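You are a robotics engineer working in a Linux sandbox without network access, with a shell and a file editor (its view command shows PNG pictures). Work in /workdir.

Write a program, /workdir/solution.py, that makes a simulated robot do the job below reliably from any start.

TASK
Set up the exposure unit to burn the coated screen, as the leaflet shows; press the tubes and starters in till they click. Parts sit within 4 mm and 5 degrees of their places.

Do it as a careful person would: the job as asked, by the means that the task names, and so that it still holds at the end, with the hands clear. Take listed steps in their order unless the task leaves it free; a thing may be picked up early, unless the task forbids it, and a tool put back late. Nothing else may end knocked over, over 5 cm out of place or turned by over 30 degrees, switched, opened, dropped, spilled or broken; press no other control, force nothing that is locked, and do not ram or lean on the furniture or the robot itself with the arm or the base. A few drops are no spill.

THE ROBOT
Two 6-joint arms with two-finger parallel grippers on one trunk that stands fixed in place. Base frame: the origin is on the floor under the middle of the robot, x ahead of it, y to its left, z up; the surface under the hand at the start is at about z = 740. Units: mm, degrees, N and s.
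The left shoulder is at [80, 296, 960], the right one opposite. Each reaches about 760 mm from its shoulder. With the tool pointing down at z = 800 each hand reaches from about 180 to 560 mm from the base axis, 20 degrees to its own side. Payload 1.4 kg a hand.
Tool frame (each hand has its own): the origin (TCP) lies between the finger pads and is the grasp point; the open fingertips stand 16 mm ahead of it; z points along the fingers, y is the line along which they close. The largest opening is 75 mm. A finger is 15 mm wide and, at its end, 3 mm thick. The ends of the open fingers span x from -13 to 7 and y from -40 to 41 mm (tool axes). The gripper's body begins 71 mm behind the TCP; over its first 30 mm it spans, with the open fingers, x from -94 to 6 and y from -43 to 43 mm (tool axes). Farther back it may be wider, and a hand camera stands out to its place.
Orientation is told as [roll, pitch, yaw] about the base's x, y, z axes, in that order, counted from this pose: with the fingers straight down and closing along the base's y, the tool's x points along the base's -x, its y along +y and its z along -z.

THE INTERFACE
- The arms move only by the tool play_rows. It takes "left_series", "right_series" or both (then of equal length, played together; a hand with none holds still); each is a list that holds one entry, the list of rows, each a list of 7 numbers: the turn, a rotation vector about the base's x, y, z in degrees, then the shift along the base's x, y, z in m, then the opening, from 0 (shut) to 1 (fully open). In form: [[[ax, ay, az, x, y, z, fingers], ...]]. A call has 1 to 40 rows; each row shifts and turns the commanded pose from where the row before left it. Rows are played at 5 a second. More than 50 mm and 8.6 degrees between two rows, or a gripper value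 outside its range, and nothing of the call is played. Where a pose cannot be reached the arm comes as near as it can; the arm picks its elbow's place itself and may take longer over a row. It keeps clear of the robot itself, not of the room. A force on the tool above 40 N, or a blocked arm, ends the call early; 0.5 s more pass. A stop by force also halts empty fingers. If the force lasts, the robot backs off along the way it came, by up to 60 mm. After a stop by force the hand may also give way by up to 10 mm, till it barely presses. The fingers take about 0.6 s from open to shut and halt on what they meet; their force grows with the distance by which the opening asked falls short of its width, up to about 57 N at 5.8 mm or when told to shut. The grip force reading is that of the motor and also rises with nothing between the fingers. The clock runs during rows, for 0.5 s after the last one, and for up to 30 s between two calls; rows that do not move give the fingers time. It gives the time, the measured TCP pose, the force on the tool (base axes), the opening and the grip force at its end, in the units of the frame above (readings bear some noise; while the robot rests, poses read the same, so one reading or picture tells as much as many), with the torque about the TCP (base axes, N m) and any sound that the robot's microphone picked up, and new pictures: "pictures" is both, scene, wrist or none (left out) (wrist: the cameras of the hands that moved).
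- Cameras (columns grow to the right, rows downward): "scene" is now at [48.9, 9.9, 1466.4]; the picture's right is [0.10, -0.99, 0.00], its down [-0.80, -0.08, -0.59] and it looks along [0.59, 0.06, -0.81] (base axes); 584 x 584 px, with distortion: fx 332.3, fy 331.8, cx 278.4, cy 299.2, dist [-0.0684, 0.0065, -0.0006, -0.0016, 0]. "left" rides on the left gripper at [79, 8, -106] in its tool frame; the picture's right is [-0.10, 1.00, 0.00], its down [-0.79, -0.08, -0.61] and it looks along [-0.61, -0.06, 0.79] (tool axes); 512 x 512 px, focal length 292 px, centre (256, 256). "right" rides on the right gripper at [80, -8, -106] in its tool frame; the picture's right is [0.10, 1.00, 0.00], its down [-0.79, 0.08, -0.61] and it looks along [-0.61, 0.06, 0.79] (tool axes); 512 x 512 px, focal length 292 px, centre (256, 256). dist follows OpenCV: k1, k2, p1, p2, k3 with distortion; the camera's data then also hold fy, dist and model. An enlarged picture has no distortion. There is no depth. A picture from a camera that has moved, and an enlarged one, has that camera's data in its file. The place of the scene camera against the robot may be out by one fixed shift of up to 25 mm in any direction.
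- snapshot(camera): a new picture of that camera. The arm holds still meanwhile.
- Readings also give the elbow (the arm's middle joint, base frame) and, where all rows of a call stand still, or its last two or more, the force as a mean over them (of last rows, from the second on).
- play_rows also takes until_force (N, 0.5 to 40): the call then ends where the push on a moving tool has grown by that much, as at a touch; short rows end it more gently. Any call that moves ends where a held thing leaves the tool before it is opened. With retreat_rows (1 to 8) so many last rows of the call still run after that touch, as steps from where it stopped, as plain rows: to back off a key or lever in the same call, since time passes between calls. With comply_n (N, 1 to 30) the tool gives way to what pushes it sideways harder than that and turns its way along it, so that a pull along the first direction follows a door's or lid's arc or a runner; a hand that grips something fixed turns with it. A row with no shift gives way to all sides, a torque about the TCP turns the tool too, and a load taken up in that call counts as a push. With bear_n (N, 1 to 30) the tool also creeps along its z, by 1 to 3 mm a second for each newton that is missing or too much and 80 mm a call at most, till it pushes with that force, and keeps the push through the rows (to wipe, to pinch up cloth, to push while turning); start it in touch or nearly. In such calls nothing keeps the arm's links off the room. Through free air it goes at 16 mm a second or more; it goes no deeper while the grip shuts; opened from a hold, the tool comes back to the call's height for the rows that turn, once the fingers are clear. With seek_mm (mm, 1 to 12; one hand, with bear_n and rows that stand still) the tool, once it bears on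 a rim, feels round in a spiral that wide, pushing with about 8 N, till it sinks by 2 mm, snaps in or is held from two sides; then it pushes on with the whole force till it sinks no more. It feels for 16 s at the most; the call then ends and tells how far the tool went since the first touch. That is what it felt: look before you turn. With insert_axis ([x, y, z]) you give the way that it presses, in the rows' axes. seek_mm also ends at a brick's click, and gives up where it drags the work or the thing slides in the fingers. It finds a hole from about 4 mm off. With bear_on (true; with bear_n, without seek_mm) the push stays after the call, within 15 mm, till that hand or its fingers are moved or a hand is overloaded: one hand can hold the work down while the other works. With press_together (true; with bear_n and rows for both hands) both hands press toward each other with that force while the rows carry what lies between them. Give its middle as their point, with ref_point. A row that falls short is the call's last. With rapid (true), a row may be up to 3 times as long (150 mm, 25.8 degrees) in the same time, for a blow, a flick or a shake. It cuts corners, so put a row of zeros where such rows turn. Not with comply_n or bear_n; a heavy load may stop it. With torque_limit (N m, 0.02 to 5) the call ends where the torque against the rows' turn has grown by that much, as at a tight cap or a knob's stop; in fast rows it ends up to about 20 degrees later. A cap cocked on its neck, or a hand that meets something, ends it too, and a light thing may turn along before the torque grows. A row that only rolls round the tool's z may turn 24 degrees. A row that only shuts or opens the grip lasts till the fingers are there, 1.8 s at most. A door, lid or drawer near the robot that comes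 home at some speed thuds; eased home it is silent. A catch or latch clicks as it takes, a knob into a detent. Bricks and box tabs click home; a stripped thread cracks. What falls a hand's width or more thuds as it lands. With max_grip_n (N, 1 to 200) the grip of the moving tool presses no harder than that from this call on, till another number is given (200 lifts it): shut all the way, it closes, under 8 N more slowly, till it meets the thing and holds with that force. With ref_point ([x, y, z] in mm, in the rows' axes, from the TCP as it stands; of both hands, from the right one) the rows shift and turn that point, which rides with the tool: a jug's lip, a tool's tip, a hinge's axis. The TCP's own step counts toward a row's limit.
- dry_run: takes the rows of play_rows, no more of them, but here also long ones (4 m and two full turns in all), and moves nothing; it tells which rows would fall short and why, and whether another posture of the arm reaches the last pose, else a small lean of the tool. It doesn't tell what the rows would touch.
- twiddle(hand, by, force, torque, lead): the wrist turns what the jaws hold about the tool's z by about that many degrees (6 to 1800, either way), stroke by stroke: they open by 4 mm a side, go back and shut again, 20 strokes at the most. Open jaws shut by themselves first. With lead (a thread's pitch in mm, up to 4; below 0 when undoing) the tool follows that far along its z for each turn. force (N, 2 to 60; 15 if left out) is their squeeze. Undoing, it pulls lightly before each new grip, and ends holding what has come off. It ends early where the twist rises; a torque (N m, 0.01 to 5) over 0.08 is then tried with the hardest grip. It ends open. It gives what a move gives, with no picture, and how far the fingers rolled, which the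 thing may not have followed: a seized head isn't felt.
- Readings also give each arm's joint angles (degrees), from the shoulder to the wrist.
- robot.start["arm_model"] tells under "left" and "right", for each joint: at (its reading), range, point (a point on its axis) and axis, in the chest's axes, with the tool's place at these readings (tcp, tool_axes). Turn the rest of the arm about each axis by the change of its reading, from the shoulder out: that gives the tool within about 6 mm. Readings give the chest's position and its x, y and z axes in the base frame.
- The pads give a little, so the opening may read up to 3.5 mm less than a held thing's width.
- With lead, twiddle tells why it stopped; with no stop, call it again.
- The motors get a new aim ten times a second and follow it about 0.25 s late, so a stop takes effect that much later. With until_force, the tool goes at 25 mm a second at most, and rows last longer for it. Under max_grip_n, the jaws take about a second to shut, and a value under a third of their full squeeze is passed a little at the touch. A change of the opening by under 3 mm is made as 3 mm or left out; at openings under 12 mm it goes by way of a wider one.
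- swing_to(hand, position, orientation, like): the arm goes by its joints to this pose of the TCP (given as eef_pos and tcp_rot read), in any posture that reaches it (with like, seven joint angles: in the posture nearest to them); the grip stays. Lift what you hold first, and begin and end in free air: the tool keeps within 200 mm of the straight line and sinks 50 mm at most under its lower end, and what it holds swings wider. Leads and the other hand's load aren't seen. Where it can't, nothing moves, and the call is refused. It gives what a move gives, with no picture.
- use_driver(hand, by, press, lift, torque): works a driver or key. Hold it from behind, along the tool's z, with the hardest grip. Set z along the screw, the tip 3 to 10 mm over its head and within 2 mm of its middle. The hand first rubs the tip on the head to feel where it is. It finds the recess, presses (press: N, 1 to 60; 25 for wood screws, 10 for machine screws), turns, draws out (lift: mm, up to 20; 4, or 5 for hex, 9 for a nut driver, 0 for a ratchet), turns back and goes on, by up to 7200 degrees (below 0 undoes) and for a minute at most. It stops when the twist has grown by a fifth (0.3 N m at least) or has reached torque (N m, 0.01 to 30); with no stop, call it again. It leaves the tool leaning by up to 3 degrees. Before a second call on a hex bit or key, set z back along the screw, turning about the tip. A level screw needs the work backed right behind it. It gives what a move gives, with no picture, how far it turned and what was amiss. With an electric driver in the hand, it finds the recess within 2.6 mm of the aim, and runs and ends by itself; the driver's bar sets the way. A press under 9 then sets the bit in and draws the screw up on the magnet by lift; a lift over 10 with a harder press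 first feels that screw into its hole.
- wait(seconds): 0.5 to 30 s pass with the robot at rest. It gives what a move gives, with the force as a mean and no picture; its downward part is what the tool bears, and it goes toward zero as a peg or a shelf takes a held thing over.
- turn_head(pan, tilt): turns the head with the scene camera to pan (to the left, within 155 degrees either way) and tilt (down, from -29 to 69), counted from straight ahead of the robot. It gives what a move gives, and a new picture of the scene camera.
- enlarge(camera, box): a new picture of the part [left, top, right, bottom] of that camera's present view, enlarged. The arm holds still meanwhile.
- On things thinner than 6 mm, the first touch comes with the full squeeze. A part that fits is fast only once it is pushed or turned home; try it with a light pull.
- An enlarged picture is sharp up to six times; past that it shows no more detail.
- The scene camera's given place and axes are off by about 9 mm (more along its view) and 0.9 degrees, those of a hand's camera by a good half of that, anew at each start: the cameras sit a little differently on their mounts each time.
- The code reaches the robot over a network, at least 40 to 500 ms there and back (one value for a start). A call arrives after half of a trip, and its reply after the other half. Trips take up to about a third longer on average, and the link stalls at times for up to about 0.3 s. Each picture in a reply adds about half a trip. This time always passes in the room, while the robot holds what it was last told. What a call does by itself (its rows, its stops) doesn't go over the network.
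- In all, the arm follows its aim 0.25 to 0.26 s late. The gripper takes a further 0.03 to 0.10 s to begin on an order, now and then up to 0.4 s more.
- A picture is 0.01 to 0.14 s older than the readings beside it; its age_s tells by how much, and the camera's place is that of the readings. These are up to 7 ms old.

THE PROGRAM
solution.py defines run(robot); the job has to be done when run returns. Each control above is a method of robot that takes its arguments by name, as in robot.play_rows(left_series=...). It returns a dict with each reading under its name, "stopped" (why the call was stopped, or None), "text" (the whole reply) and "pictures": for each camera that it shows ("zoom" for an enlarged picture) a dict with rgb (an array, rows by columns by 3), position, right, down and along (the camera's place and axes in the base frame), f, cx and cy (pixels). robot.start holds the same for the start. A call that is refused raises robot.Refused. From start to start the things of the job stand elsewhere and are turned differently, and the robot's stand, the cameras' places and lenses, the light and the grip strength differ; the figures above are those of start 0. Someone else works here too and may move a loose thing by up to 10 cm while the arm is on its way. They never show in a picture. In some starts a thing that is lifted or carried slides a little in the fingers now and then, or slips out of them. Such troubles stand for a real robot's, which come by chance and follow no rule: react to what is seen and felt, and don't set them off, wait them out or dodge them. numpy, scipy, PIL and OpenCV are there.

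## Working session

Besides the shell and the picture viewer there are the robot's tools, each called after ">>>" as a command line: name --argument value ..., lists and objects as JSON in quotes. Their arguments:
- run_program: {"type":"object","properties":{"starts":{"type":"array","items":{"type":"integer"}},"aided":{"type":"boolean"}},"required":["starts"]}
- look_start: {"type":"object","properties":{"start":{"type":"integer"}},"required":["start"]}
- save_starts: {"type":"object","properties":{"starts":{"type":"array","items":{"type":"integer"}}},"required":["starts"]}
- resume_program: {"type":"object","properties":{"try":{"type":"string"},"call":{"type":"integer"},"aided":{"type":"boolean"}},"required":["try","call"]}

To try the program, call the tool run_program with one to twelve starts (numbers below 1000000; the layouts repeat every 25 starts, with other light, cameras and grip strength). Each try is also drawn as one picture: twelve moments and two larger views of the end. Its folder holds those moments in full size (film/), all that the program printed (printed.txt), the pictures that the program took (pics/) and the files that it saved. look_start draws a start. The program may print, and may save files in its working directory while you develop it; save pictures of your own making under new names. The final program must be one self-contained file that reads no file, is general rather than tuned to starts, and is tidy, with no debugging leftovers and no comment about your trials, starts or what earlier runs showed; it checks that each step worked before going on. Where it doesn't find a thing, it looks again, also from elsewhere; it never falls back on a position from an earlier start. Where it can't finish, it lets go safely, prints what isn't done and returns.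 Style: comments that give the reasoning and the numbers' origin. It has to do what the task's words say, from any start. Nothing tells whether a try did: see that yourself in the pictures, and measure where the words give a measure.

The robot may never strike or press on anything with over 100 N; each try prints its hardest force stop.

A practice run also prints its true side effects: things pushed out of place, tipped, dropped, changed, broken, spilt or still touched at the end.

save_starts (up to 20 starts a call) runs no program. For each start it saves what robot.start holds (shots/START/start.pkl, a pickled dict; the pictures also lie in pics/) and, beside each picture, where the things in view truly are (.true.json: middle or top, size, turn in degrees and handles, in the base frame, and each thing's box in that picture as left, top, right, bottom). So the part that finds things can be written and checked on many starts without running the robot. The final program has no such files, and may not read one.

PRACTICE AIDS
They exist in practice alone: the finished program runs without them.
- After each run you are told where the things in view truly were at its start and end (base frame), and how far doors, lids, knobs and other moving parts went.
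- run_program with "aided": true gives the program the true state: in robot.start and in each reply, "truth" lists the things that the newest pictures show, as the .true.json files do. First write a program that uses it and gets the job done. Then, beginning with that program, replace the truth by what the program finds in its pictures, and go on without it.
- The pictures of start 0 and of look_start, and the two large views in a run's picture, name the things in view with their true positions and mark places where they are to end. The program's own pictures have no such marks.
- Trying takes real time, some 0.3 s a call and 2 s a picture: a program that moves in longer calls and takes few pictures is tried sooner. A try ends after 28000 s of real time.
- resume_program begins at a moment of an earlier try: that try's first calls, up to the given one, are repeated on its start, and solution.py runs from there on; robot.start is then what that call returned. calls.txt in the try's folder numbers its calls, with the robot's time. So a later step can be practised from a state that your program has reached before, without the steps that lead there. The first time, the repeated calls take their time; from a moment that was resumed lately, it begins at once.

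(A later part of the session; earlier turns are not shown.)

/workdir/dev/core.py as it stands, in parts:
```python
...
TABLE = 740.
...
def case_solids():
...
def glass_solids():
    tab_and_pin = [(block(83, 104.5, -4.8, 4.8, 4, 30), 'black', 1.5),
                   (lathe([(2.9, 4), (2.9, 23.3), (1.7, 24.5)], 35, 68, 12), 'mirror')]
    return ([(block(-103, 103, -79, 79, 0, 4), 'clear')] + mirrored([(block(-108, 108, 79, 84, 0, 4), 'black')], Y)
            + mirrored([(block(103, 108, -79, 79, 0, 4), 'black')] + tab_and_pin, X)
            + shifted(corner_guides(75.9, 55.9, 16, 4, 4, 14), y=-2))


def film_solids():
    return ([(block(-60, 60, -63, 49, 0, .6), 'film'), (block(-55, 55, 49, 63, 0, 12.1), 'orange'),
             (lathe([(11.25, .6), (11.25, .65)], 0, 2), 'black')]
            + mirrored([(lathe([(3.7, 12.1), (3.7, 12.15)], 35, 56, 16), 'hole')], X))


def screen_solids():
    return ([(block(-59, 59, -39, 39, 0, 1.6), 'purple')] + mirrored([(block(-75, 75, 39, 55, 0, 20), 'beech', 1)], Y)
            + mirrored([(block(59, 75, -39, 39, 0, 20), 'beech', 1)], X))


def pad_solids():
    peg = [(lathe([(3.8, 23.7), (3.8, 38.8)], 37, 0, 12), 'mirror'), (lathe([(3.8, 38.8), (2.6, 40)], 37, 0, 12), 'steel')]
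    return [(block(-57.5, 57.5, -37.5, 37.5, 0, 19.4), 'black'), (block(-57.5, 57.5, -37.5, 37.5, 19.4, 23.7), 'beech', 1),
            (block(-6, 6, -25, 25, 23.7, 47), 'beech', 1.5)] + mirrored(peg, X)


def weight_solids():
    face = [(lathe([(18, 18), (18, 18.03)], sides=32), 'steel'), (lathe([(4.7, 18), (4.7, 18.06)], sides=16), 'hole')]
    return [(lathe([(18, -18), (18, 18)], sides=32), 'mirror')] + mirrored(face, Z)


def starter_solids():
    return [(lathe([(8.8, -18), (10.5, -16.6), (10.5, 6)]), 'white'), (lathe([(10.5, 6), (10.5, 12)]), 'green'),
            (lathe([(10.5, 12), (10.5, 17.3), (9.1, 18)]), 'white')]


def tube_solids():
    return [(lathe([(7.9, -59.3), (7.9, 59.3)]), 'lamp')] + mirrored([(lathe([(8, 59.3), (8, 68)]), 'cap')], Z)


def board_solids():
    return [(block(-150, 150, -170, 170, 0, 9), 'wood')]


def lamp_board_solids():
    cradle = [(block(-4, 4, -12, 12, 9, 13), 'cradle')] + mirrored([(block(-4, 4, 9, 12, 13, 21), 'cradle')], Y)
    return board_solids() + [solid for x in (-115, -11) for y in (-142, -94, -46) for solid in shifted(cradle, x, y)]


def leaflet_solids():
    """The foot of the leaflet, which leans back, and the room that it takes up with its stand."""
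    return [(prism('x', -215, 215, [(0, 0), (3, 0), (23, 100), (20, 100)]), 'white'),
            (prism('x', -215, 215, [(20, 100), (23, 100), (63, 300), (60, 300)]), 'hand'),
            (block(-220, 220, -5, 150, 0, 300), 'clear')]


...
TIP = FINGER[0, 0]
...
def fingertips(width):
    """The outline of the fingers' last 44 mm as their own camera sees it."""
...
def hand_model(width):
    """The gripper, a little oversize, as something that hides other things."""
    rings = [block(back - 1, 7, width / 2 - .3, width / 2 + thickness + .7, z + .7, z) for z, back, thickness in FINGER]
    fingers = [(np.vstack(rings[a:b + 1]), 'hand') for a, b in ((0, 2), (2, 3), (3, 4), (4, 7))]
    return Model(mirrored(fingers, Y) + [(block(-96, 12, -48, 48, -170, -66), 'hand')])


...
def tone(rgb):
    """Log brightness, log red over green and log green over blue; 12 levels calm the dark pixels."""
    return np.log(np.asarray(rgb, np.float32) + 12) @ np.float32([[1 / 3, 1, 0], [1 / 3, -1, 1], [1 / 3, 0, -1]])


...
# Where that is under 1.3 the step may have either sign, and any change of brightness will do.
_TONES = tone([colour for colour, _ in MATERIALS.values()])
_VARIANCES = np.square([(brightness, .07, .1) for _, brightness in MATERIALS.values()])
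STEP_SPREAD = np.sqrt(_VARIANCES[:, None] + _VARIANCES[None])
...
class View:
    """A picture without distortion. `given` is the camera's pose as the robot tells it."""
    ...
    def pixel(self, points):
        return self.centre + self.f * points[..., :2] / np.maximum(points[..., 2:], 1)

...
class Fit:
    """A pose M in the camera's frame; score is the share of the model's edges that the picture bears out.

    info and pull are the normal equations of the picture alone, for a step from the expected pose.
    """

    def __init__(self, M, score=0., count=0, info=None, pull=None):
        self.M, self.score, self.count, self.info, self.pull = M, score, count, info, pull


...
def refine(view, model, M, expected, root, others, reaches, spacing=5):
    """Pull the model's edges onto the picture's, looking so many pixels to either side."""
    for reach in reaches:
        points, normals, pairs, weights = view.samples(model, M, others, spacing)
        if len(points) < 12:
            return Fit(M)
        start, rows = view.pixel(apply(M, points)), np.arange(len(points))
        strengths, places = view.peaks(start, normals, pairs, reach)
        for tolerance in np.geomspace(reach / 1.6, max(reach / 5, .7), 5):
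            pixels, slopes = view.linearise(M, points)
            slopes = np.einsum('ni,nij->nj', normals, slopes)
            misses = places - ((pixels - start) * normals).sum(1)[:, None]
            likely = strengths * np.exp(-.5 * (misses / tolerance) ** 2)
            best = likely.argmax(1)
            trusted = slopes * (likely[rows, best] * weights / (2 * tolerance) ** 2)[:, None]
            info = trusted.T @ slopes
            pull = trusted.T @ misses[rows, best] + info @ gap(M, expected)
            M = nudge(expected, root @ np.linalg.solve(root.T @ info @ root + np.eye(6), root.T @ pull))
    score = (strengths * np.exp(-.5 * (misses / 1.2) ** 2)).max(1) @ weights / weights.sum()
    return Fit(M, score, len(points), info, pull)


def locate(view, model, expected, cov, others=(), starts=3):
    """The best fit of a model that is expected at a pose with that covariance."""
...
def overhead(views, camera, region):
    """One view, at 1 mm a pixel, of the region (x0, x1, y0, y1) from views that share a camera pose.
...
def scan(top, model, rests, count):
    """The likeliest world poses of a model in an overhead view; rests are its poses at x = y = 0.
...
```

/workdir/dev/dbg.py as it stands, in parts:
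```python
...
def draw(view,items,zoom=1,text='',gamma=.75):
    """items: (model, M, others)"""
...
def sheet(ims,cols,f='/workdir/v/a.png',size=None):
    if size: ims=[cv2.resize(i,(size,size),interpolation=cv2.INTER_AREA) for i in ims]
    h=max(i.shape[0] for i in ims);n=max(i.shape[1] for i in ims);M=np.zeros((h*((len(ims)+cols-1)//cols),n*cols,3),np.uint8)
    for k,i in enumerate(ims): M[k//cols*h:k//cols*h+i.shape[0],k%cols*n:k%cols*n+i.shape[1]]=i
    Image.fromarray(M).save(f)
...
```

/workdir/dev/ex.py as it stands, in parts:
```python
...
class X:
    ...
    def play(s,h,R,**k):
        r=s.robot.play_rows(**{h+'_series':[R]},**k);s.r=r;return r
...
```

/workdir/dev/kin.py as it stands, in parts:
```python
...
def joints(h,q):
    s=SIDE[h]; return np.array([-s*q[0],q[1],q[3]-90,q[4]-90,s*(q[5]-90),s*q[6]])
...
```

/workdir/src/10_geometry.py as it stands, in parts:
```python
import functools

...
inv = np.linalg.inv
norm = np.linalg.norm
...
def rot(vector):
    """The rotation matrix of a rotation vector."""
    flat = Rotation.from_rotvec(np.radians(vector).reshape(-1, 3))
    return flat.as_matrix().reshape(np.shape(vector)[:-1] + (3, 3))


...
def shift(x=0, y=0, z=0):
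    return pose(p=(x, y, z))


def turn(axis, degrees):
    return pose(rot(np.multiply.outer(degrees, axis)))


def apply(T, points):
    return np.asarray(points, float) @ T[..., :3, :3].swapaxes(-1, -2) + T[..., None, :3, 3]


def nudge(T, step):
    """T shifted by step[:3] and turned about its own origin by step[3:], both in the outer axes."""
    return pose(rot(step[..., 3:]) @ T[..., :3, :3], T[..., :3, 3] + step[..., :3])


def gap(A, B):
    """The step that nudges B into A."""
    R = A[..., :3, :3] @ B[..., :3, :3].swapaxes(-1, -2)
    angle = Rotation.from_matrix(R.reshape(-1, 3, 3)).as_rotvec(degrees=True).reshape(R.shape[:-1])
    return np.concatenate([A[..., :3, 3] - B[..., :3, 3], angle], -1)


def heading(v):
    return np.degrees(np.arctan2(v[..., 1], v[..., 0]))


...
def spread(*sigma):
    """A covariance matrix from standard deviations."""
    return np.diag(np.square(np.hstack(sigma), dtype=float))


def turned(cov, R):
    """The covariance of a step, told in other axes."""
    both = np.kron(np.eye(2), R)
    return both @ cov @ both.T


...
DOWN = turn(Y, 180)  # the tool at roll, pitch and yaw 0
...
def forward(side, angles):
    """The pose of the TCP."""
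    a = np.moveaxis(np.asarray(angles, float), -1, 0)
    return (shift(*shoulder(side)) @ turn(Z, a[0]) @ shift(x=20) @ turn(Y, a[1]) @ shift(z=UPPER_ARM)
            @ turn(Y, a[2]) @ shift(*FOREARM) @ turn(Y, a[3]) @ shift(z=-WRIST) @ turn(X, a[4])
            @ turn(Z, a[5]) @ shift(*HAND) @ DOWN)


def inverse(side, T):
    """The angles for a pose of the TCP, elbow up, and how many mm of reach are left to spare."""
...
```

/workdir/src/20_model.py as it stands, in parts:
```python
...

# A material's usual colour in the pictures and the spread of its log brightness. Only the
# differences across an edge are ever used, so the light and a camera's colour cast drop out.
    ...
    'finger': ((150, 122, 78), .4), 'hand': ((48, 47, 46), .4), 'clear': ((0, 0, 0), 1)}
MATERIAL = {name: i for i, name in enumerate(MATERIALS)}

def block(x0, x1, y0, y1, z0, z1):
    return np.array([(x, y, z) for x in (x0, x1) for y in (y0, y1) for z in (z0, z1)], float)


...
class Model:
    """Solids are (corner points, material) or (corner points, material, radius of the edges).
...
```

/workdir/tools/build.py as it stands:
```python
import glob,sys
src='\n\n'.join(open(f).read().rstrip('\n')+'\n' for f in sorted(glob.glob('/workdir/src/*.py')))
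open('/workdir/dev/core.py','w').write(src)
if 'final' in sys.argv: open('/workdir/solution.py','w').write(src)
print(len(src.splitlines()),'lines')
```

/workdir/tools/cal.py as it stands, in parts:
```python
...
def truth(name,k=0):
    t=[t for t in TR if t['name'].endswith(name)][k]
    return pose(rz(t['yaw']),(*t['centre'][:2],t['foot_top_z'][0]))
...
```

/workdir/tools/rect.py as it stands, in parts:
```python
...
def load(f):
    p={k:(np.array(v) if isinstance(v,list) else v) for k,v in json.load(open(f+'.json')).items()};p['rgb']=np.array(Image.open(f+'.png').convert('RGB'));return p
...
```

View /workdir/v/a.png

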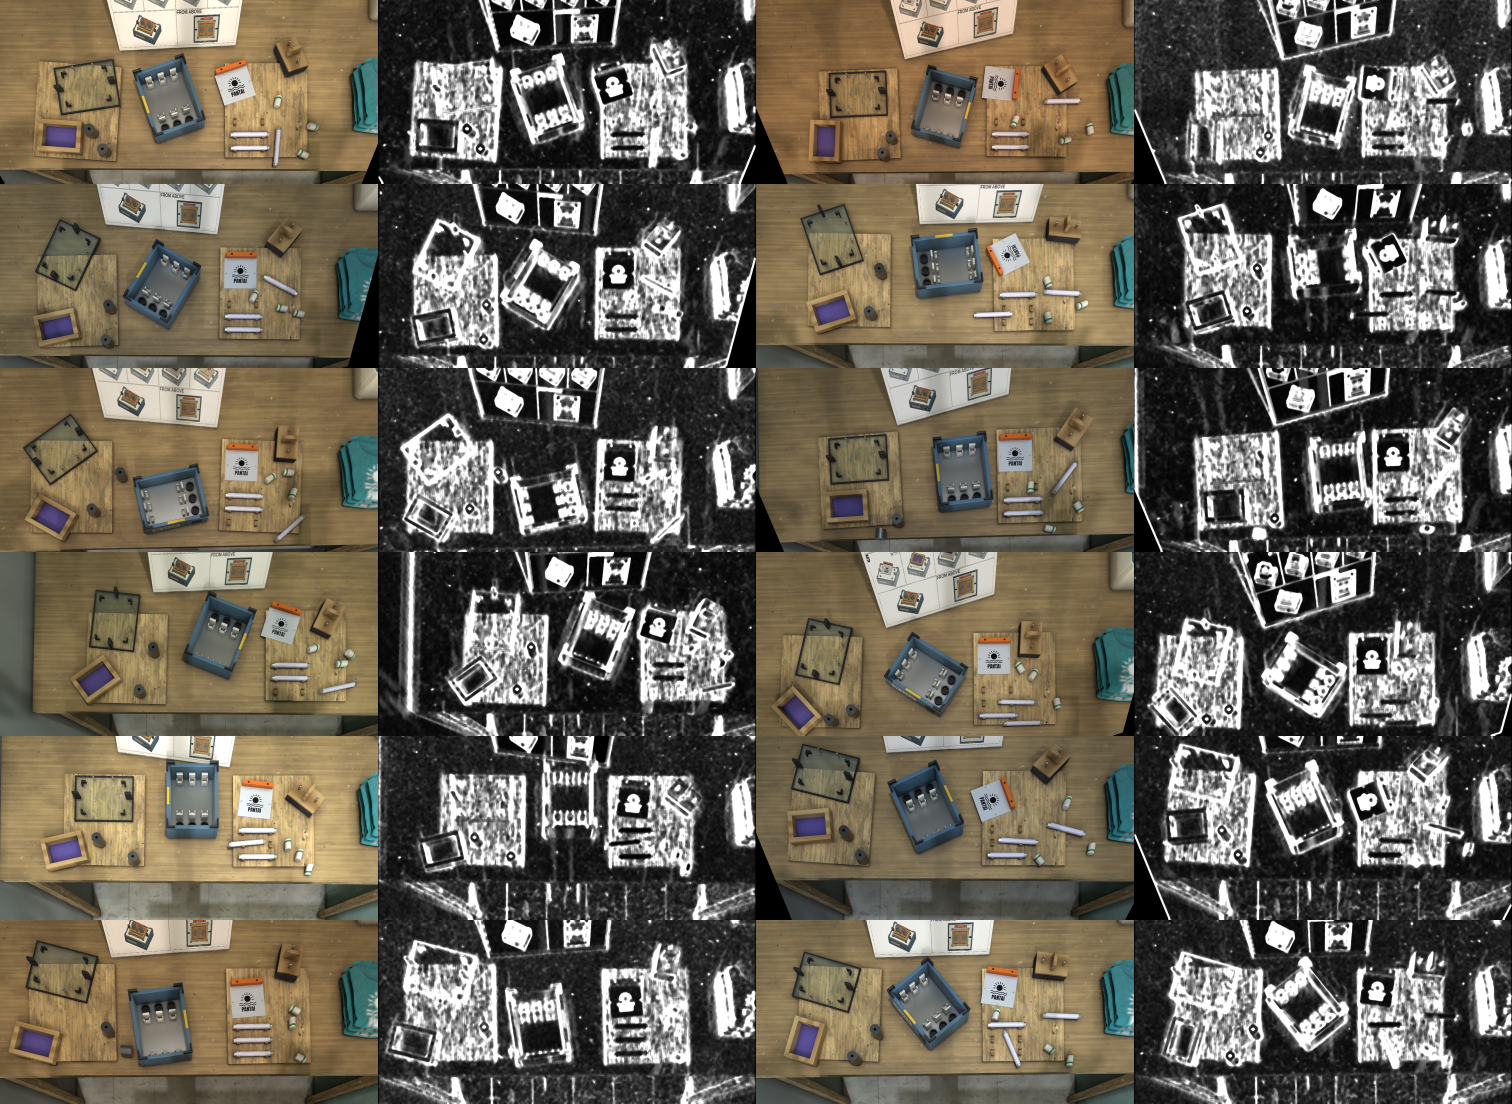

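```bash
cd /workdir; python - <<'E'
s=open('/workdir/src/20_model.py').read()
a=s.index("# A material's usual");b=s.index("MATERIAL = {")
s=s[:a]+'''# A material's usual colour in the pictures, the spread of its log brightness and how widely its hue
# varies (1 for paint, more for metal that mirrors what is around it). Only the differences across
# an edge are ever used, so the light and a camera's colour cast drop out. What lies behind a model
# is taken for the first one, the wood of the table. Anything may lie behind a finger, so it is
# given that same colour, which expects no particular step.
MATERIALS = {
    'wood': ((150, 122, 78), .35, 1), 'blue': ((62, 95, 122), .4, 1), 'black': ((42, 42, 42), .35, 1),
    'hole': ((20, 18, 16), .3, 1), 'white': ((185, 182, 170), .3, 1), 'floor': ((135, 132, 128), .45, 1),
    'yellow': ((205, 165, 35), .3, 1), 'purple': ((78, 55, 125), .35, 1), 'orange': ((190, 95, 38), .3, 1),
    'green': ((45, 115, 62), .3, 1), 'lamp': ((185, 178, 195), .3, 1), 'film': ((175, 175, 178), .3, 1),
    'beech': ((160, 125, 75), .35, 1), 'steel': ((85, 85, 85), .6, 1), 'mirror': ((82, 72, 55), .5, 3),
    'cap': ((150, 145, 130), .6, 1), 'cradle': ((105, 75, 45), .35, 1), 'finger': ((150, 122, 78), .4, 1),
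    'hand': ((48, 47, 46), .4, 1), 'clear': ((0, 0, 0), 1, 1)}
'''+s[b:]
open('/workdir/src/20_model.py','w').write(s)
s=open('/workdir/src/40_vision.py').read()
s=s.replace("for colour, _ in MATERIALS","for colour, _, _ in MATERIALS").replace("[(brightness, .07, .1) for _, brightness in MATERIALS.values()]","[(brightness, .07 * hue, .1 * hue) for _, brightness, hue in MATERIALS.values()]")
s=s.replace("for a step from the expected pose.","for a step from M.").replace("return Fit(M, score, len(points), info, pull)","return Fit(M, score, len(points), info, pull - info @ gap(M, expected))")
open('/workdir/src/40_vision.py','w').write(s)
E
cat >> src/50_finding.py <<'E'


def find_boards(top, covered):
    """The poses of the two boards, whose grain runs ahead while the table's runs from side to side."""
    brightness = cv2.GaussianBlur(np.ascontiguousarray(tone(top.rgb)[..., 0]), (0, 0), 1.2)
    grain = np.float32(cv2.medianBlur(np.uint8(np.clip(np.abs(cv2.Sobel(brightness, -1, 1, 0)) * 1500, 0, 255)), 7))
    level = 2.5 * np.percentile(grain, 25) + 1  # a quarter of the view is surely bare table
    grain = cv2.resize(np.where(covered, 0, np.clip(grain / level - 1, -1, 1)).astype(np.float32), None,
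                       fx=.5, fy=.5, interpolation=cv2.INTER_AREA)
    height = top.given[2, 3] - TABLE - 9
    yaws = np.arange(-12, 12.1, 1)
    u, v = np.meshgrid(*[np.arange(-120, 121) * 2 * height / top.f] * 2)
    scores = []
    for c, s in zip(np.cos(np.radians(yaws)), np.sin(np.radians(yaws))):
        outside = np.maximum(np.abs(c * u - s * v) - 150, np.abs(s * u + c * v) - 170)
        scores.append(cv2.filter2D(grain, -1, np.float32(-np.sign(outside) * (np.abs(outside) < 25)),
                                   borderType=cv2.BORDER_CONSTANT))
    scores, boards = np.array(scores), []
    for _ in range(2):
        k, row, column = np.unravel_index(scores.argmax(), scores.shape)
        scores[:, :, max(column - 150, 0):column + 150] = 0
        seen = np.r_[(2 * np.array([column, row]) + .5 - top.centre) * height / top.f, height]
        boards.append(shift(*apply(top.given, [seen])[0, :2], TABLE) @ turn(Z, yaws[k] - 90))
    return boards
E
cat > src/35_kinds.py <<'E'
# ------------------------------------------------------------------------------------------------
# Kinds of things: how each may lie, which turns leave it as it was, and how it can be gripped.
# ------------------------------------------------------------------------------------------------

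def grips(points, up, closing, width, depths, leans=range(-50, 51, 10), cost=0.):
    """Grips as (pose of the tool on the thing, width, cost).

    The fingers close along `closing`, either way round, and may lean about that line, for there
    their pads stay flat on the thing. The tips pass a point by one of the depths; the first point
    and the first depth are the best.
    """
    found = []
    for (i, point), (j, depth), lean, y in itertools.product(enumerate(points), enumerate(depths), leans,
                                                             (closing, -closing)):
        z = rot(y * lean) @ -up
        found.append((pose(np.c_[np.cross(y, z), y, z], point + z * (depth - TIP)), width, cost + .5 * (i > 0) + .5 * j))
    return found


class Kind:
    """rests are (pose on level ground at the origin, the range of yaws that look different)."""

    def __init__(self, name, solids, rests, alike=(np.eye(4),), ways=(), entry=0., squeeze=57, clicks=False):
        self.name, self.model, self.rests, self.alike = name, Model(solids), rests, np.array(alike)
        self.entry = entry  # how far above its seat it first meets what guides it in
        self.squeeze, self.clicks = squeeze, clicks
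        self.grips, self.widths, self.costs = (np.array([way[k] for way in ways]) for k in range(3))

    def yawed(self, step):
        """All of its rests, turned in steps of about so many degrees."""
        return np.concatenate([turn(Z, np.linspace(0, span, int(np.ceil(span / step)) or 1, endpoint=False)) @ rest
                               for rest, span in self.rests])


LEVEL, LYING, FLIPPED = np.eye(4), turn(Y, 90), turn(Y, 180)
HALF_TURN, SPINS = turn(Z, [0, 180]), turn(Z, np.arange(0, 360, 15))
AROUND = range(-130, 131, 5)  # leans from the axis of a round thing, from over its top to beyond its side

CASE = Kind('case', case_solids(), [(LEVEL, 360)])
LEAFLET = Kind('leaflet', leaflet_solids(), [(LEVEL, 360)])
BOARD, LAMP_BOARD = Kind('board', board_solids(), []), Kind('lamp board', lamp_board_solids(), [])
TUBE = Kind('tube', tube_solids(), [(shift(z=8) @ LYING, 180)], np.r_[SPINS, SPINS @ FLIPPED],
            grips([(0, 0, 0), (0, 0, -25), (0, 0, 25)], X, Y, 16, (5.5, 3.5))[::2], entry=17.3, squeeze=30, clicks=True)
STARTER = Kind('starter', starter_solids(), [(shift(z=18), 0), (shift(z=10.5) @ LYING, 360), (shift(z=18) @ FLIPPED, 0)],
               SPINS, grips([(0, 0, 8), (0, 0, 2)], Z, Y, 21, (8, 5), AROUND)[::2], entry=11, squeeze=40, clicks=True)
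GLASS = Kind('glass', glass_solids(), [(LEVEL, 360)], entry=9,
             ways=[way for x in (-93.7, 93.7) for way in grips([(x, 0, 19)], Z, X, 21.5, (12, 9))
                   + grips([(x, 0, 19)], Z, Y, 9.6, (12, 9), cost=1)])
FILM = Kind('film', film_solids(), [(LEVEL, 360)], entry=20.5, squeeze=25,
            ways=grips([(0, 56, 7), (-15, 56, 7), (15, 56, 7)], Z, Y, 14, (4, 2)))
SCREEN = Kind('screen', screen_solids(), [(LEVEL, 180)], HALF_TURN, entry=10,
              ways=grips([(0, 47, 12), (-20, 47, 12), (20, 47, 12)], Z, Y, 16, (7, 4))
              + grips([(67, 0, 12), (67, -18, 12), (67, 18, 12)], Z, X, 16, (7, 4), cost=.5))
PAD = Kind('pad', pad_solids(), [(LEVEL, 180)], HALF_TURN, entry=18.4,
           ways=grips([(0, 0, 37)], Z, X, 12, (9, 6)) + grips([(0, 0, 37)], Z, Y, 50, (9, 6), cost=.5))
WEIGHT = Kind('weight', weight_solids(), [(shift(z=18), 0), (shift(z=18) @ LYING, 180)], np.r_[SPINS, SPINS @ FLIPPED],
              grips([(0, 0, 3)], Z, Y, 36, (13, 9), range(-90, 91, 5))[::2], entry=16.3)
E
sed -i 's/^import functools$/import functools\nimport itertools/' src/10_geometry.py
cat > src/60_robot.py <<'E'
# ------------------------------------------------------------------------------------------------
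# The robot. Its readings and its cameras' places are off by millimetres and degrees, so one Kalman
# filter holds these errors together with the poses of all things, and every picture corrects both.
# ------------------------------------------------------------------------------------------------

class Belief:
    def __init__(self):
        self.x, self.P = np.zeros(0), np.zeros((0, 0))

    def add(self, cov):
        """New unknowns; gives their slots in the state."""
        self.x, self.P = np.r_[self.x, np.zeros(len(cov))], block_diag(self.P, cov)
        return np.arange(len(self.x) - len(cov), len(self.x))

    def fade(self, slots, keep, cov):
        """Keep that share of some unknowns and add fresh doubt to them."""
        self.x[slots] *= keep
        self.P[slots] *= keep
        self.P[:, slots] *= keep
        self.P[np.ix_(slots, slots)] += cov

    def expect(self, measure):
        """The pose that measure(state) should have, and its slopes along all unknowns."""
        poses = measure(self.x + .01 * np.eye(len(self.x) + 1, len(self.x), -1))
        return poses[0], gap(poses[1:], poses[0]).T / .01

    def learn(self, slopes, noise, info, pull):
        """Take in a measured pose that comes as normal equations, which may be singular."""
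        gain = self.P @ slopes.T @ inv(np.eye(6) + info @ (slopes @ self.P @ slopes.T + noise))
        self.x = self.x + gain @ pull
        self.P = self.P - gain @ info @ slopes @ self.P
        self.P = (self.P + self.P.T) / 2


class Thing:
    """Something that lies on the table, or rides on a carrier: an arm or another thing."""

    def __init__(self, belief, kind):
        self.belief, self.kind, self.model, self.slots = belief, kind, kind.model, belief.add(np.eye(6))
        self.carrier, self.base = None, None

    def put(self, T, cov, carrier=None):
        frame = carrier.pose() if carrier else np.eye(4)
        self.carrier, self.base = carrier, inv(frame) @ T
        self.belief.fade(self.slots, 0, turned(cov, frame[:3, :3].T))

    def doubt(self, cov):
        self.belief.fade(self.slots, 1, turned(cov, self.carrier.pose()[:3, :3].T) if self.carrier else cov)

    def pose(self, x=None):
        x = self.belief.x if x is None else x
        local = nudge(self.base, x[..., self.slots])
        return self.carrier.pose(x) @ local if self.carrier else local


class Eye:
    """A camera. correction(state) carries its given pose into its true one."""

    def __init__(self, robot, belief, name):
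        self.robot, self.belief, self.name = robot, belief, name
        self.lens = robot.start['pictures'][name]

    def camera(self):
        return self.correction(self.belief.x) @ self.given

    def picture(self, points, margin=0.):
        """A view that is enlarged, up to four times, on the points and so many mm around them."""
        lens, size = self.lens, len(self.lens['rgb'])
        seen = apply(inv(self.camera()), points)
        depth = np.maximum(seen[:, 2:], 30)
        flat = np.clip(seen[:, :2] / depth, -1.2, 1.2)
        k1, k2 = lens.get('dist', (0, 0))[:2]
        squared = (flat ** 2).sum(1, keepdims=True)
        pixels = (lens['cx'], lens['cy']) + lens['f'] * flat * (1 + k1 * squared + k2 * squared ** 2)
        low, high = (pixels - margin * lens['f'] / depth).min(0), (pixels + margin * lens['f'] / depth).max(0)
        low, high = np.clip([low, high], 0, size)
        half = np.clip((high - low).max() / 2, size / 8, size / 2)
        if half > .45 * size:
            return View(self.robot.snapshot(camera=self.name)['pictures'][self.name])
        middle = np.clip((low + high) / 2, half, size - half)
        box = np.r_[middle - half, middle + half].tolist()
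        return View(self.robot.enlarge(camera=self.name, box=box)['pictures']['zoom'])


class Head(Eye):
    def __init__(self, robot, belief):
        super().__init__(robot, belief, 'scene')
        self.given = View(self.lens).given
        self.offset = belief.add(spread(12, 12, 12))  # the one fixed shift of up to 25 mm
        self.mount = belief.add(spread(5, 5, 8, .6, .6, .6))

    def correction(self, x):
        mount = nudge(np.eye(4), x[..., self.mount])
        return pose(p=x[..., self.offset]) @ self.given @ mount @ inv(self.given)

    def face(self, pan, tilt):
        view = View(self.robot.turn_head(pan=float(pan), tilt=float(tilt))['pictures']['scene'])
        self.given = view.given
        return view


class Arm(Eye):
    """An arm with its gripper and camera. It is told true poses, and works out what to command.

    The readings are off mainly by a fixed angle in each joint, the most in the wrist, in such a
    way that the TCP is about right in the middle of the arm's own half of the table. What that
    leaves unexplained is the play: about 1 mm and 0.3 degrees that change as the arm moves on.
    """
    PLAY = spread(1.2, 1.2, 1.2, .35, .35, .35)

    def __init__(self, robot, belief, name):
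        super().__init__(robot, belief, name)
        self.side = 1 if name == 'left' else -1
        self.middle = inverse(self.side, shift(420, 250 * self.side, 800) @ DOWN)[0]
        self.zeros = belief.add(spread(1, 1, 1.3, 2.7, 1.7, 2.4))
        self.offset = belief.add(spread(4, 4, 4))
        self.mount = belief.add(spread(3.5, 3.5, 5, .35, .35, .35))
        self.play = belief.add(self.PLAY)
        self.reading = self.command = self.read(robot.start)
        self.seat = inv(self.reading) @ View(self.lens).given  # of the camera on the tool
        self.lag = np.zeros(6)  # of the reading behind the command, in free air
        self.opening, self.held = 75., None
        self.note(robot.start)

    def read(self, reply):
        R = Rotation.from_euler('xyz', reply[self.name + '_tcp_rot'], degrees=True).as_matrix()
        return pose(R @ DOWN[:3, :3], reply[self.name + '_eef_pos'])

    def note(self, reply):
        """Take over the readings of a reply; the play is new after some 150 mm or 40 degrees."""
        before, self.reading = self.reading, self.read(reply)
        step = gap(self.reading, before)
        keep = np.exp(-(1 + norm(step[:3])) / 150 - norm(step[3:]) / 40)
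        self.belief.fade(self.play, keep, (1 - keep ** 2) * self.PLAY)
        self.angles, self.given = inverse(self.side, self.reading)[0], self.reading @ self.seat
        self.width, self.force = reply[self.name + '_width'], np.array(reply[self.name + '_force'])

    def drift(self, x):
        """The shift that goes with the joints' errors."""
        erring = forward(self.side, self.middle + x[..., self.zeros])
        return x[..., self.offset] + x[..., self.play[:3]] + forward(self.side, self.middle)[:3, 3] - erring[..., :3, 3]

    def pose(self, x=None, angles=None):
        """The tool's true pose, now or at other readings of the joints."""
        x = self.belief.x if x is None else x
        T = forward(self.side, (self.angles if angles is None else angles) + x[..., self.zeros])
        return nudge(T, np.concatenate([self.drift(x), x[..., self.play[3:]]], -1))

    def angles_for(self, T):
        """What the joints read when the tool truly is at T, and the reach to spare there."""
        x = self.belief.x
        angles, spare = inverse(self.side, nudge(T, -np.r_[self.drift(x), x[self.play[3:]]]))
        return angles - x[self.zeros], spare

    def correction(self, x):
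        return self.pose(x) @ self.seat @ nudge(np.eye(4), x[..., self.mount]) @ inv(self.given)

    def send(self, commands, speed=40, rest=0, **options):
        """Move the command through these poses, so many mm a row, and stay for some rows."""
        rows = []
        for command in commands:
            step, self.command = gap(command, self.command), command
            count = int(np.ceil(max(norm(step[:3]) / speed, norm(step[3:]) / (speed / 5), 1e-3)))
            rows += [np.r_[step[3:] / count, step[:3] / count / 1000, self.opening / 75].tolist()] * count
        rows += [[0.] * 6 + [self.opening / 75]] * rest
        for i in range(0, len(rows), 40):
            reply = self.robot.play_rows(**{self.name + '_series': [rows[i:i + 40]]}, **options)
            self.note(reply)
            if reply['stopped']:
                self.command = self.reading  # as the robot does after a stop
                break
        return reply

    def follow(self, angles, speed=40, free=True):
        """Go through these readings of the joints. The command leads by what the arm lagged before."""
        reply = self.send(nudge(forward(self.side, angles), self.lag), speed)
        if reply['stopped']:
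            raise Stopped(self, reply['stopped'])
        if free:
            self.lag = gap(self.command, self.reading)

    def move(self, T, speed=20, free=True):
        self.follow([self.angles_for(T)[0]], speed, free)

    def settle(self, T, tolerance=.7, tries=4):
        """Move to T and correct what friction leaves over."""
        for _ in range(tries):
            self.move(T)
            miss = gap(T, self.pose())
            if norm(miss[:3]) < tolerance and norm(miss[3:]) < tolerance:
                break

    def open(self, width):
        """The fingers need 0.6 s for their whole way and may start 0.5 s late."""
        if abs(min(width, 75) - self.opening) >= 3:
            self.opening = float(min(width, 75))
            self.send([], rest=3)

    def shut(self, squeeze):
        self.opening = 0.
        self.send([], rest=6, max_grip_n=squeeze)


class Trouble(Exception):
    """A step has gone wrong in a way that a fresh look and another try may mend."""


class Stopped(Trouble):
    def __init__(self, arm, why):
        super().__init__(f'the {arm.name} arm was stopped: {why}')
E
cat > src/70_world.py <<'E'
# ------------------------------------------------------------------------------------------------
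# The world as the robot knows it, and the looks that keep it up to date.
# ------------------------------------------------------------------------------------------------

REGION = (200, 900, -720, 720)  # x and y of the table, as far as the arms reach and a little more
PARTS = {GLASS: 1, FILM: 1, SCREEN: 1, PAD: 1, TUBE: 3, STARTER: 3, WEIGHT: 2}  # large ones first
SURE = .55  # true fits score 0.6 to 0.95, chance ones mostly under 0.45


def clearance(points, room, bodies):
    """The least distance, up to 20 mm, from each set of points (..., k, 3) to the table and the bodies."""
    flat, room = points.reshape(-1, 3), np.broadcast_to(room, points.shape[:-1]).ravel()
    free = np.minimum(flat[:, 2] - TABLE, room + 20)
    for model, T in bodies:
        corners = apply(T, model.corners)
        near = np.flatnonzero(((flat + free[:, None] > corners.min(0)) & (flat - free[:, None] < corners.max(0))).all(1))
        local, reach = apply(inv(T), flat[near]), np.maximum(free[near, None], 0)
        for (planes, _, _), (low, high) in zip(model.solids if len(near) else (), model.boxes):
            i = np.flatnonzero(((local + reach > low) & (local - reach < high)).all(1))
            free[near[i]] = np.minimum(free[near[i]], (local[i] @ planes[:, :3].T + planes[:, 3]).max(1))
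    return (free - room).reshape(points.shape[:-1]).min(-1)


class World:
    def __init__(self, robot):
        self.belief = Belief()
        self.head = Head(robot, self.belief)
        self.arms = [Arm(robot, self.belief, name) for name in ('left', 'right')]
        self.case, self.leaflet = Thing(self.belief, CASE), Thing(self.belief, LEAFLET)
        self.boards = [Thing(self.belief, BOARD), Thing(self.belief, LAMP_BOARD)]
        self.parts = [Thing(self.belief, kind) for kind, count in PARTS.items() for _ in range(count)]
        self.fences = []

    def things(self, *without):
        """All that has been found and not been lost since."""
        return [thing for thing in (self.case, self.leaflet, *self.boards, *self.parts)
                if thing.base is not None and thing not in without]

    def bodies(self, *without):
        return [(thing.model, thing.pose()) for thing in self.things(*without)] + self.fences

    def around(self, eye, view, thing):
        """What may hide the thing or lie behind it, in the camera's frame. Boards are wood like the table."""
        to_camera = inv(eye.correction(self.belief.x) @ view.given)
        bodies = [(other.model, other.pose()) for other in self.things(thing, *self.boards)]
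        bodies += [(hand_model(round(arm.width)), arm.pose()) for arm in self.arms]
        return [(model, to_camera @ T) for model, T in bodies]

    def expect(self, eye, view, thing):
        return self.belief.expect(lambda x: inv(eye.correction(x) @ view.given) @ thing.pose(x))

    def learn(self, eye, view, thing, fit):
        """The filter trusts a fit only as far as the model is true (0.12 mm) and edges are sharp (0.25 px)."""
        M, slopes = self.expect(eye, view, thing)
        distance = norm(M[:3, 3])
        error = np.hypot(.12, .25 * distance / view.f)
        noise = spread([error] * 3, [np.degrees(1.5 * error / thing.model.radius)] * 3)
        noise[:3, :3] += np.outer(M[:3, 3], M[:3, 3]) * (error / thing.model.radius) ** 2
        self.belief.learn(slopes, noise, fit.info, fit.pull + fit.info @ gap(fit.M, M))

    def look(self, eye, thing, astray=None):
        """Measure a thing where it should be, or else within the covariance `astray`. Tells if it was seen."""
        points = apply(thing.pose(), thing.model.corners)
        view = eye.picture(points, 12 if astray is None else 12 + 1.5 * np.sqrt(astray[0, 0]))
        M, slopes = self.expect(eye, view, thing)
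        cov = 2 * slopes @ self.belief.P @ slopes.T + spread([.7] * 6)
        others = self.around(eye, view, thing)
        fit = locate(view, thing.model, M, cov, others)
        if astray is not None:
            wider = locate(view, thing.model, M, cov + turned(astray, eye.camera()[:3, :3].T), others)
            if wider.score > max(fit.score + .03, SURE):
                fit = wider
                thing.doubt(astray)
        if fit.score < SURE or fit.count < 25:
            return False
        self.learn(eye, view, thing, fit)
        return True

    def calibrate_camera(self, arm):
        """Find where the hand's camera sits on the tool, from the fingertips in its picture."""
        view = arm.picture(apply(arm.pose(), block(-25, 7, -45, 45, -28, TIP)), 10)
        M, slopes = self.belief.expect(lambda x: inv(arm.correction(x) @ view.given) @ arm.pose(x))
        fit = locate(view, fingertips(round(arm.width, 1)), M, 2 * slopes @ self.belief.P @ slopes.T)
        if fit.score > SURE:
            self.belief.learn(slopes, spread(.3, .3, .5, .3, .3, .3), fit.info, fit.pull + fit.info @ gap(fit.M, M))
        return fit.score > SURE

    def overview(self, pan, tilt):
        """An overhead view of the table, from the scene camera's picture and eight enlargements."""
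        views = [self.head.face(pan, tilt)]
        xs, ys = np.linspace(*REGION[:2], 3), np.linspace(*REGION[2:], 5)
        for x, y in itertools.product(range(2), range(4)):
            views.append(self.head.picture(block(*xs[x:x + 2], *ys[y:y + 2], TABLE, TABLE + 1), 15))
        return overhead(views, self.head.given, REGION)

    def find(self, top, kind, things):
        """Search the overhead view for these things of one kind; those not found stay lost."""
        camera = self.head.correction(self.belief.x) @ top.given
        # Parts lie on the table or 9 mm higher on a board, and lean by up to 20 degrees across its edge.
        fixed = kind in (CASE, LEAFLET)
        height, lean = (.1, .05) if fixed else (5, 3 if kind.model.radius > 50 else 8)
        rests = shift(z=TABLE + (0 if fixed else 7)) @ kind.yawed(np.clip(1100 / kind.model.radius, 4, 20))
        fits = []
        for _, T in scan(top, kind.model, rests, 12 + 6 * len(things)):
            M = inv(top.given) @ T
            if len(fits) < 3 + 2 * len(things) and not self.overlaps(kind, camera @ M):
                others = self.around(self.head, top, None)
                fit = locate(top, kind.model, M, turned(spread(5, 5, 10, *[lean + 1] * 2, 5), camera[:3, :3].T), others, 2)
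                fits.append((fit, T))
        things = list(things)
        for fit, rest in sorted(fits, key=lambda entry: -entry[0].score):
            T = camera @ fit.M
            if things and fit.score > SURE and not self.overlaps(kind, T):
                thing = things.pop()
                step = gap(T, rest) * (1, 1, 0, 0, 0, 1)
                thing.put(nudge(rest, step), spread(100, 100, height, lean, lean, 20))
                self.learn(self.head, top, thing, fit)

    def overlaps(self, kind, T):
        """Whether a thing at T would be in the place of one already found, or behind the leaflet."""
        points = apply(T, np.r_[[kind.model.centres.mean(0)], .6 * kind.model.corners + .4 * kind.model.centres.mean(0)])
        for other in self.things(*self.boards):
            low, high = other.model.corners.min(0), other.model.corners.max(0)
            if other is self.leaflet:
                low, high = low - (60, 0, 0), high + (60, 500, 0)
            local = apply(inv(other.pose()), points)
            if ((local > low - (0, 0, 10)) & (local < high)).all(1).any():
                return True
        return False

    def survey(self, pan, tilt):
        """Look over the whole table for all that is not yet found or has been lost."""
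        top = self.overview(pan, tilt)
        for kind in (CASE, LEAFLET, *PARTS):
            lost = [thing for thing in (self.case, self.leaflet, *self.parts) if thing.kind is kind and thing.base is None]
            if lost:
                self.find(top, kind, lost)
        if not self.fences:
            self.find_ground(top)

    def find_ground(self, top):
        """Find the boards, and fence off what lies well beyond them and has not been looked at."""
        correction = self.head.correction(self.belief.x)
        covered = np.zeros(top.rgb.shape[:2], np.uint8)
        for thing in self.things():
            pixels = top.pixel(apply(inv(correction @ top.given) @ thing.pose(), thing.model.corners))
            cv2.fillConvexPoly(covered, cv2.convexHull(np.int32(pixels)), 1)
        boards = find_boards(top, covered > 0)
        tubes = [thing.pose()[:3, 3] for thing in self.things() if thing.kind is TUBE]
        boards.sort(key=lambda T: -sum(norm(T[:3, 3] - place) for place in tubes))
        for board, T in zip(self.boards, boards):
            M = inv(top.given) @ T
            fit = locate(top, board.model, M, turned(spread(3, 3, 3, .3, .3, .7), top.given[:3, :3].T),
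                         self.around(self.head, top, board))
            board.put(nudge(T, gap(correction @ T, T) * (1, 1, 0, 0, 0, 1)), spread(100, 100, .1, .05, .05, 20))
            if fit.count:
                self.learn(self.head, top, board, fit)
        # Laundry lies, and a wall may stand, from some 290 and 310 mm beyond a board's middle.
        right, left = sorted(board.pose()[1, 3] for board in self.boards)
        self.fences = [(Model([(block(0, 1000, left + 300, left + 600, TABLE, 1500), 'clear')]), np.eye(4)),
                       (Model([(block(0, 1000, right - 600, right - 285, TABLE, TABLE + 65), 'clear')]), np.eye(4))]
E
python tools/build.py
cat > tools/fake.py <<'E'
import sys;sys.path.insert(0,'/workdir/dev')
from dbg import *
import core
NAMES=dict(glass='plate',film='positive')
class Fake:
    def __init__(s,n):
        s.start=pickle.load(open(f'/workdir/shots/{n}/start.pkl','rb'));s.L=pickle.load(open(f'/workdir/runs/008_start{n}/log.pkl','rb'))
        s.truth=pickle.load(open(f'/workdir/runs/008_start{n}/truth.pkl','rb'))+[t for t in json.load(open(f'/workdir/shots/{n}/pics/000_scene.true.json'))['things']]
def world(n):
    r=Fake(n);w=World(r)
    for a in w.arms: a.note(r.L[0]['read'])
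    V=[View(e['pic']) for e in r.L if e['name'] in('scene','tile')];w.head.given=V[0].given
    w.top=overhead(V,V[0].given,REGION);w.overview=lambda *a:w.top;w.truth=r.truth
    return w
E
cat > tools/find2.py <<'E'
from fake import *
ims=[]
for n in map(int,sys.argv[1:]):
    t0=time.time();w=world(n);sc={};L=w.learn
    def learn(eye,view,thing,fit): sc[thing]=fit.score;L(eye,view,thing,fit)
    w.learn=learn;w.survey(0,0);o=[];errs=[]
    for th in (w.case,*w.boards,*w.parts,w.leaflet):
        if th.base is None: o.append('LOST '+th.kind.name);continue
        T=th.pose();c=apply(T,[(th.model.corners.min(0)+th.model.corners.max(0))/2])[0]
        C=[t for t in w.truth if t['name'].endswith(NAMES.get(th.kind.name,th.kind.name))]
        if not C: o.append('%s %.0f'%(th.kind.name[:3],100*sc[th]));continue
        t=min(C,key=lambda t:norm(t['centre']-c));e=c-t['centre'];ye=(heading(T[:3,0])-t['yaw']+180)%360-180
        if th is w.case: e0=e*(1,1,0)
        e=e-e0
        if th.kind in(PAD,SCREEN): ye=(ye+90)%180-90
        o.append('%s%.0f(%.0f,%.0f%s)'%(th.kind.name[:3],100*sc[th],norm(e[:2]),e[2],',%.0f'%ye if th.model.radius>71 or th.kind is PAD else ''))
    print(n,'%.0fs'%(time.time()-t0),e0[:2],' '.join(o))
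    cam=inv(w.head.correction(w.belief.x)@w.top.given);ims.append(draw(w.top,[(t.model,cam@t.pose(),[]) for t in w.things()]))
    pickle.dump((w.belief.x,w.belief.P,[(t.base) for t in (w.case,w.leaflet,*w.boards,*w.parts)],w.fences),open(f'dev/w{n}.pkl','wb'))
sheet(ims[:2],1)
E
python tools/find2.py 13 11 0 1 2 3 4 5 7 8 12 14
```

```text
1078 lines
13 17s [ 1.   22.13] cas81(0,1,0) boa50(5,0,1) lam61(2,0,0) gla77(8,14,0) fil89(2,3,0) scr67(10,-1,1) pad62(11,-4,1) tub85(10,-9) tub86(9,-8) tub87(10,-9) sta89(7,-2) sta90(7,-2) sta93(6,-2) wei64(745,8) wei79(5,-3) lea 62
11 16s [-11.17  -2.62] cas80(0,0,-0) boa37(5,1,1) lam36(9,1,0) gla76(5,-4,179) fil89(3,-5,-0) scr92(7,-3,-1) pad76(3,-3,0) tub76(7,-8) tub77(5,-9) tub78(6,-9) sta62(10,2) sta86(5,-2) sta86(4,-3) wei90(6,-3) wei94(6,-3) lea 62
0 17s [  6.06 -15.67] cas85(0,0,0) boa35(18,0,1) lam28(4,0,-9) gla89(3,-3,-0) fil91(4,-3,-1) scr88(3,-7,-0) pad71(6,-6,1) tub82(3,-12) tub88(3,-11) tub89(3,-6) sta82(6,0) sta90(5,-3) sta91(2,-3) wei87(1,-4) wei88(2,-3) lea 68
1 18s [-11.63  19.8 ] cas79(0,0,1) boa38(8,1,0) lam34(8,1,2) gla85(1,-8,0) fil88(5,-7,0) scr91(4,-6,0) pad74(5,-2,-0) tub77(6,-5) tub80(7,-9) tub83(7,-8) sta80(9,7) sta82(6,-2) sta87(4,-3) wei85(5,-0) wei91(3,-3) LOST leaflet
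2 17s [ -3.78 -21.74] cas81(0,0,-1) boa53(6,1,0) lam59(7,0,-1) gla85(8,-9,-0) fil90(5,-7,-1) scr90(8,-8,-1) pad77(2,-2,0) tub76(6,-9) tub79(4,-8) tub86(5,-9) sta80(7,-2) sta84(6,-2) sta90(5,-3) wei87(5,-4) wei92(4,-4) lea 73
3 18s [-10.67   1.91] cas82(0,0,0) boa19(15,0,11) lam37(4,0,-3) gla86(5,-3,-0) fil89(5,-5,0) scr90(5,-5,0) pad63(4,-1,1) tub77(5,-6) tub78(7,-10) tub87(4,-4) sta80(12,6) sta85(4,-3) sta89(5,-3) wei90(4,-3) wei92(4,-3) lea 70
4 18s [20.57  7.44] cas84(0,0,2) boa66(14,0,1) lam56(10,0,1) gla86(7,-7,1) fil88(9,-6,1) scr89(9,-7,1) pad63(12,-5,1) tub78(9,-9) tub82(39,-9) tub89(10,-5) sta83(10,-2) sta84(11,-2) sta89(9,-3) wei89(9,3) wei92(7,-4) lea 72
5 16s [ 4.23 -2.  ] cas81(0,1,1) boa36(16,1,-1) lam37(19,0,2) LOST glass fil89(4,3,1) LOST screen pad78(14,1,1) tub83(13,-9) tub86(13,-9) tub87(19,-4) sta84(8,-1) sta88(6,7) sta91(14,-2) wei75(545,-0) wei86(5,-2) lea 83
7 15s [-17.56 -17.86] cas77(0,0,-1) boa47(10,1,-0) lam30(12,1,1) gla83(8,-9,-0) fil86(4,-7,-0) scr88(7,4,-1) LOST pad tub77(6,-9) tub79(4,-6) tub80(6,-9) LOST starter sta80(4,-2) sta83(3,-2) wei89(8,-3) wei89(6,-4) LOST leaflet
8 15s [ -3.14 -14.93] cas82(0,0,1) boa45(705,-5,-2) lam59(8,0,1) gla82(1,-10,0) fil90(6,-8,0) scr88(4,-9,-0) pad75(7,-7,0) tub82(6,-10) tub83(7,-9) tub84(7,-6) sta87(6,-3) sta88(8,-3) sta92(6,-3) wei90(5,-5) wei91(4,-5) lea 69
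12 15s [-0.64  2.99] cas78(0,1,-1) boa69(4,1,-0) lam36(7,0,-2) gla84(3,1,-0) fil58(407,-2,-18) scr92(2,-1,-0) pad74(9,-1,-0) LOST tube LOST tube tub87(10,-6) sta89(5,7) sta93(8,-1) sta93(3,-1) wei87(2,-2) wei92(2,-2) lea 66
14 14s [ 8.7  -3.37] cas80(0,0,0) boa30(665,-5,-1) lam61(7,0,1) gla85(3,-5,1) fil88(7,-3,0) scr93(3,-7,1) pad75(11,-4,1) tub78(8,-9) tub78(6,-6) tub82(9,-6) sta85(7,-2) sta87(5,-3) sta88(8,6) wei89(3,-4) wei90(4,-4) lea 67
```

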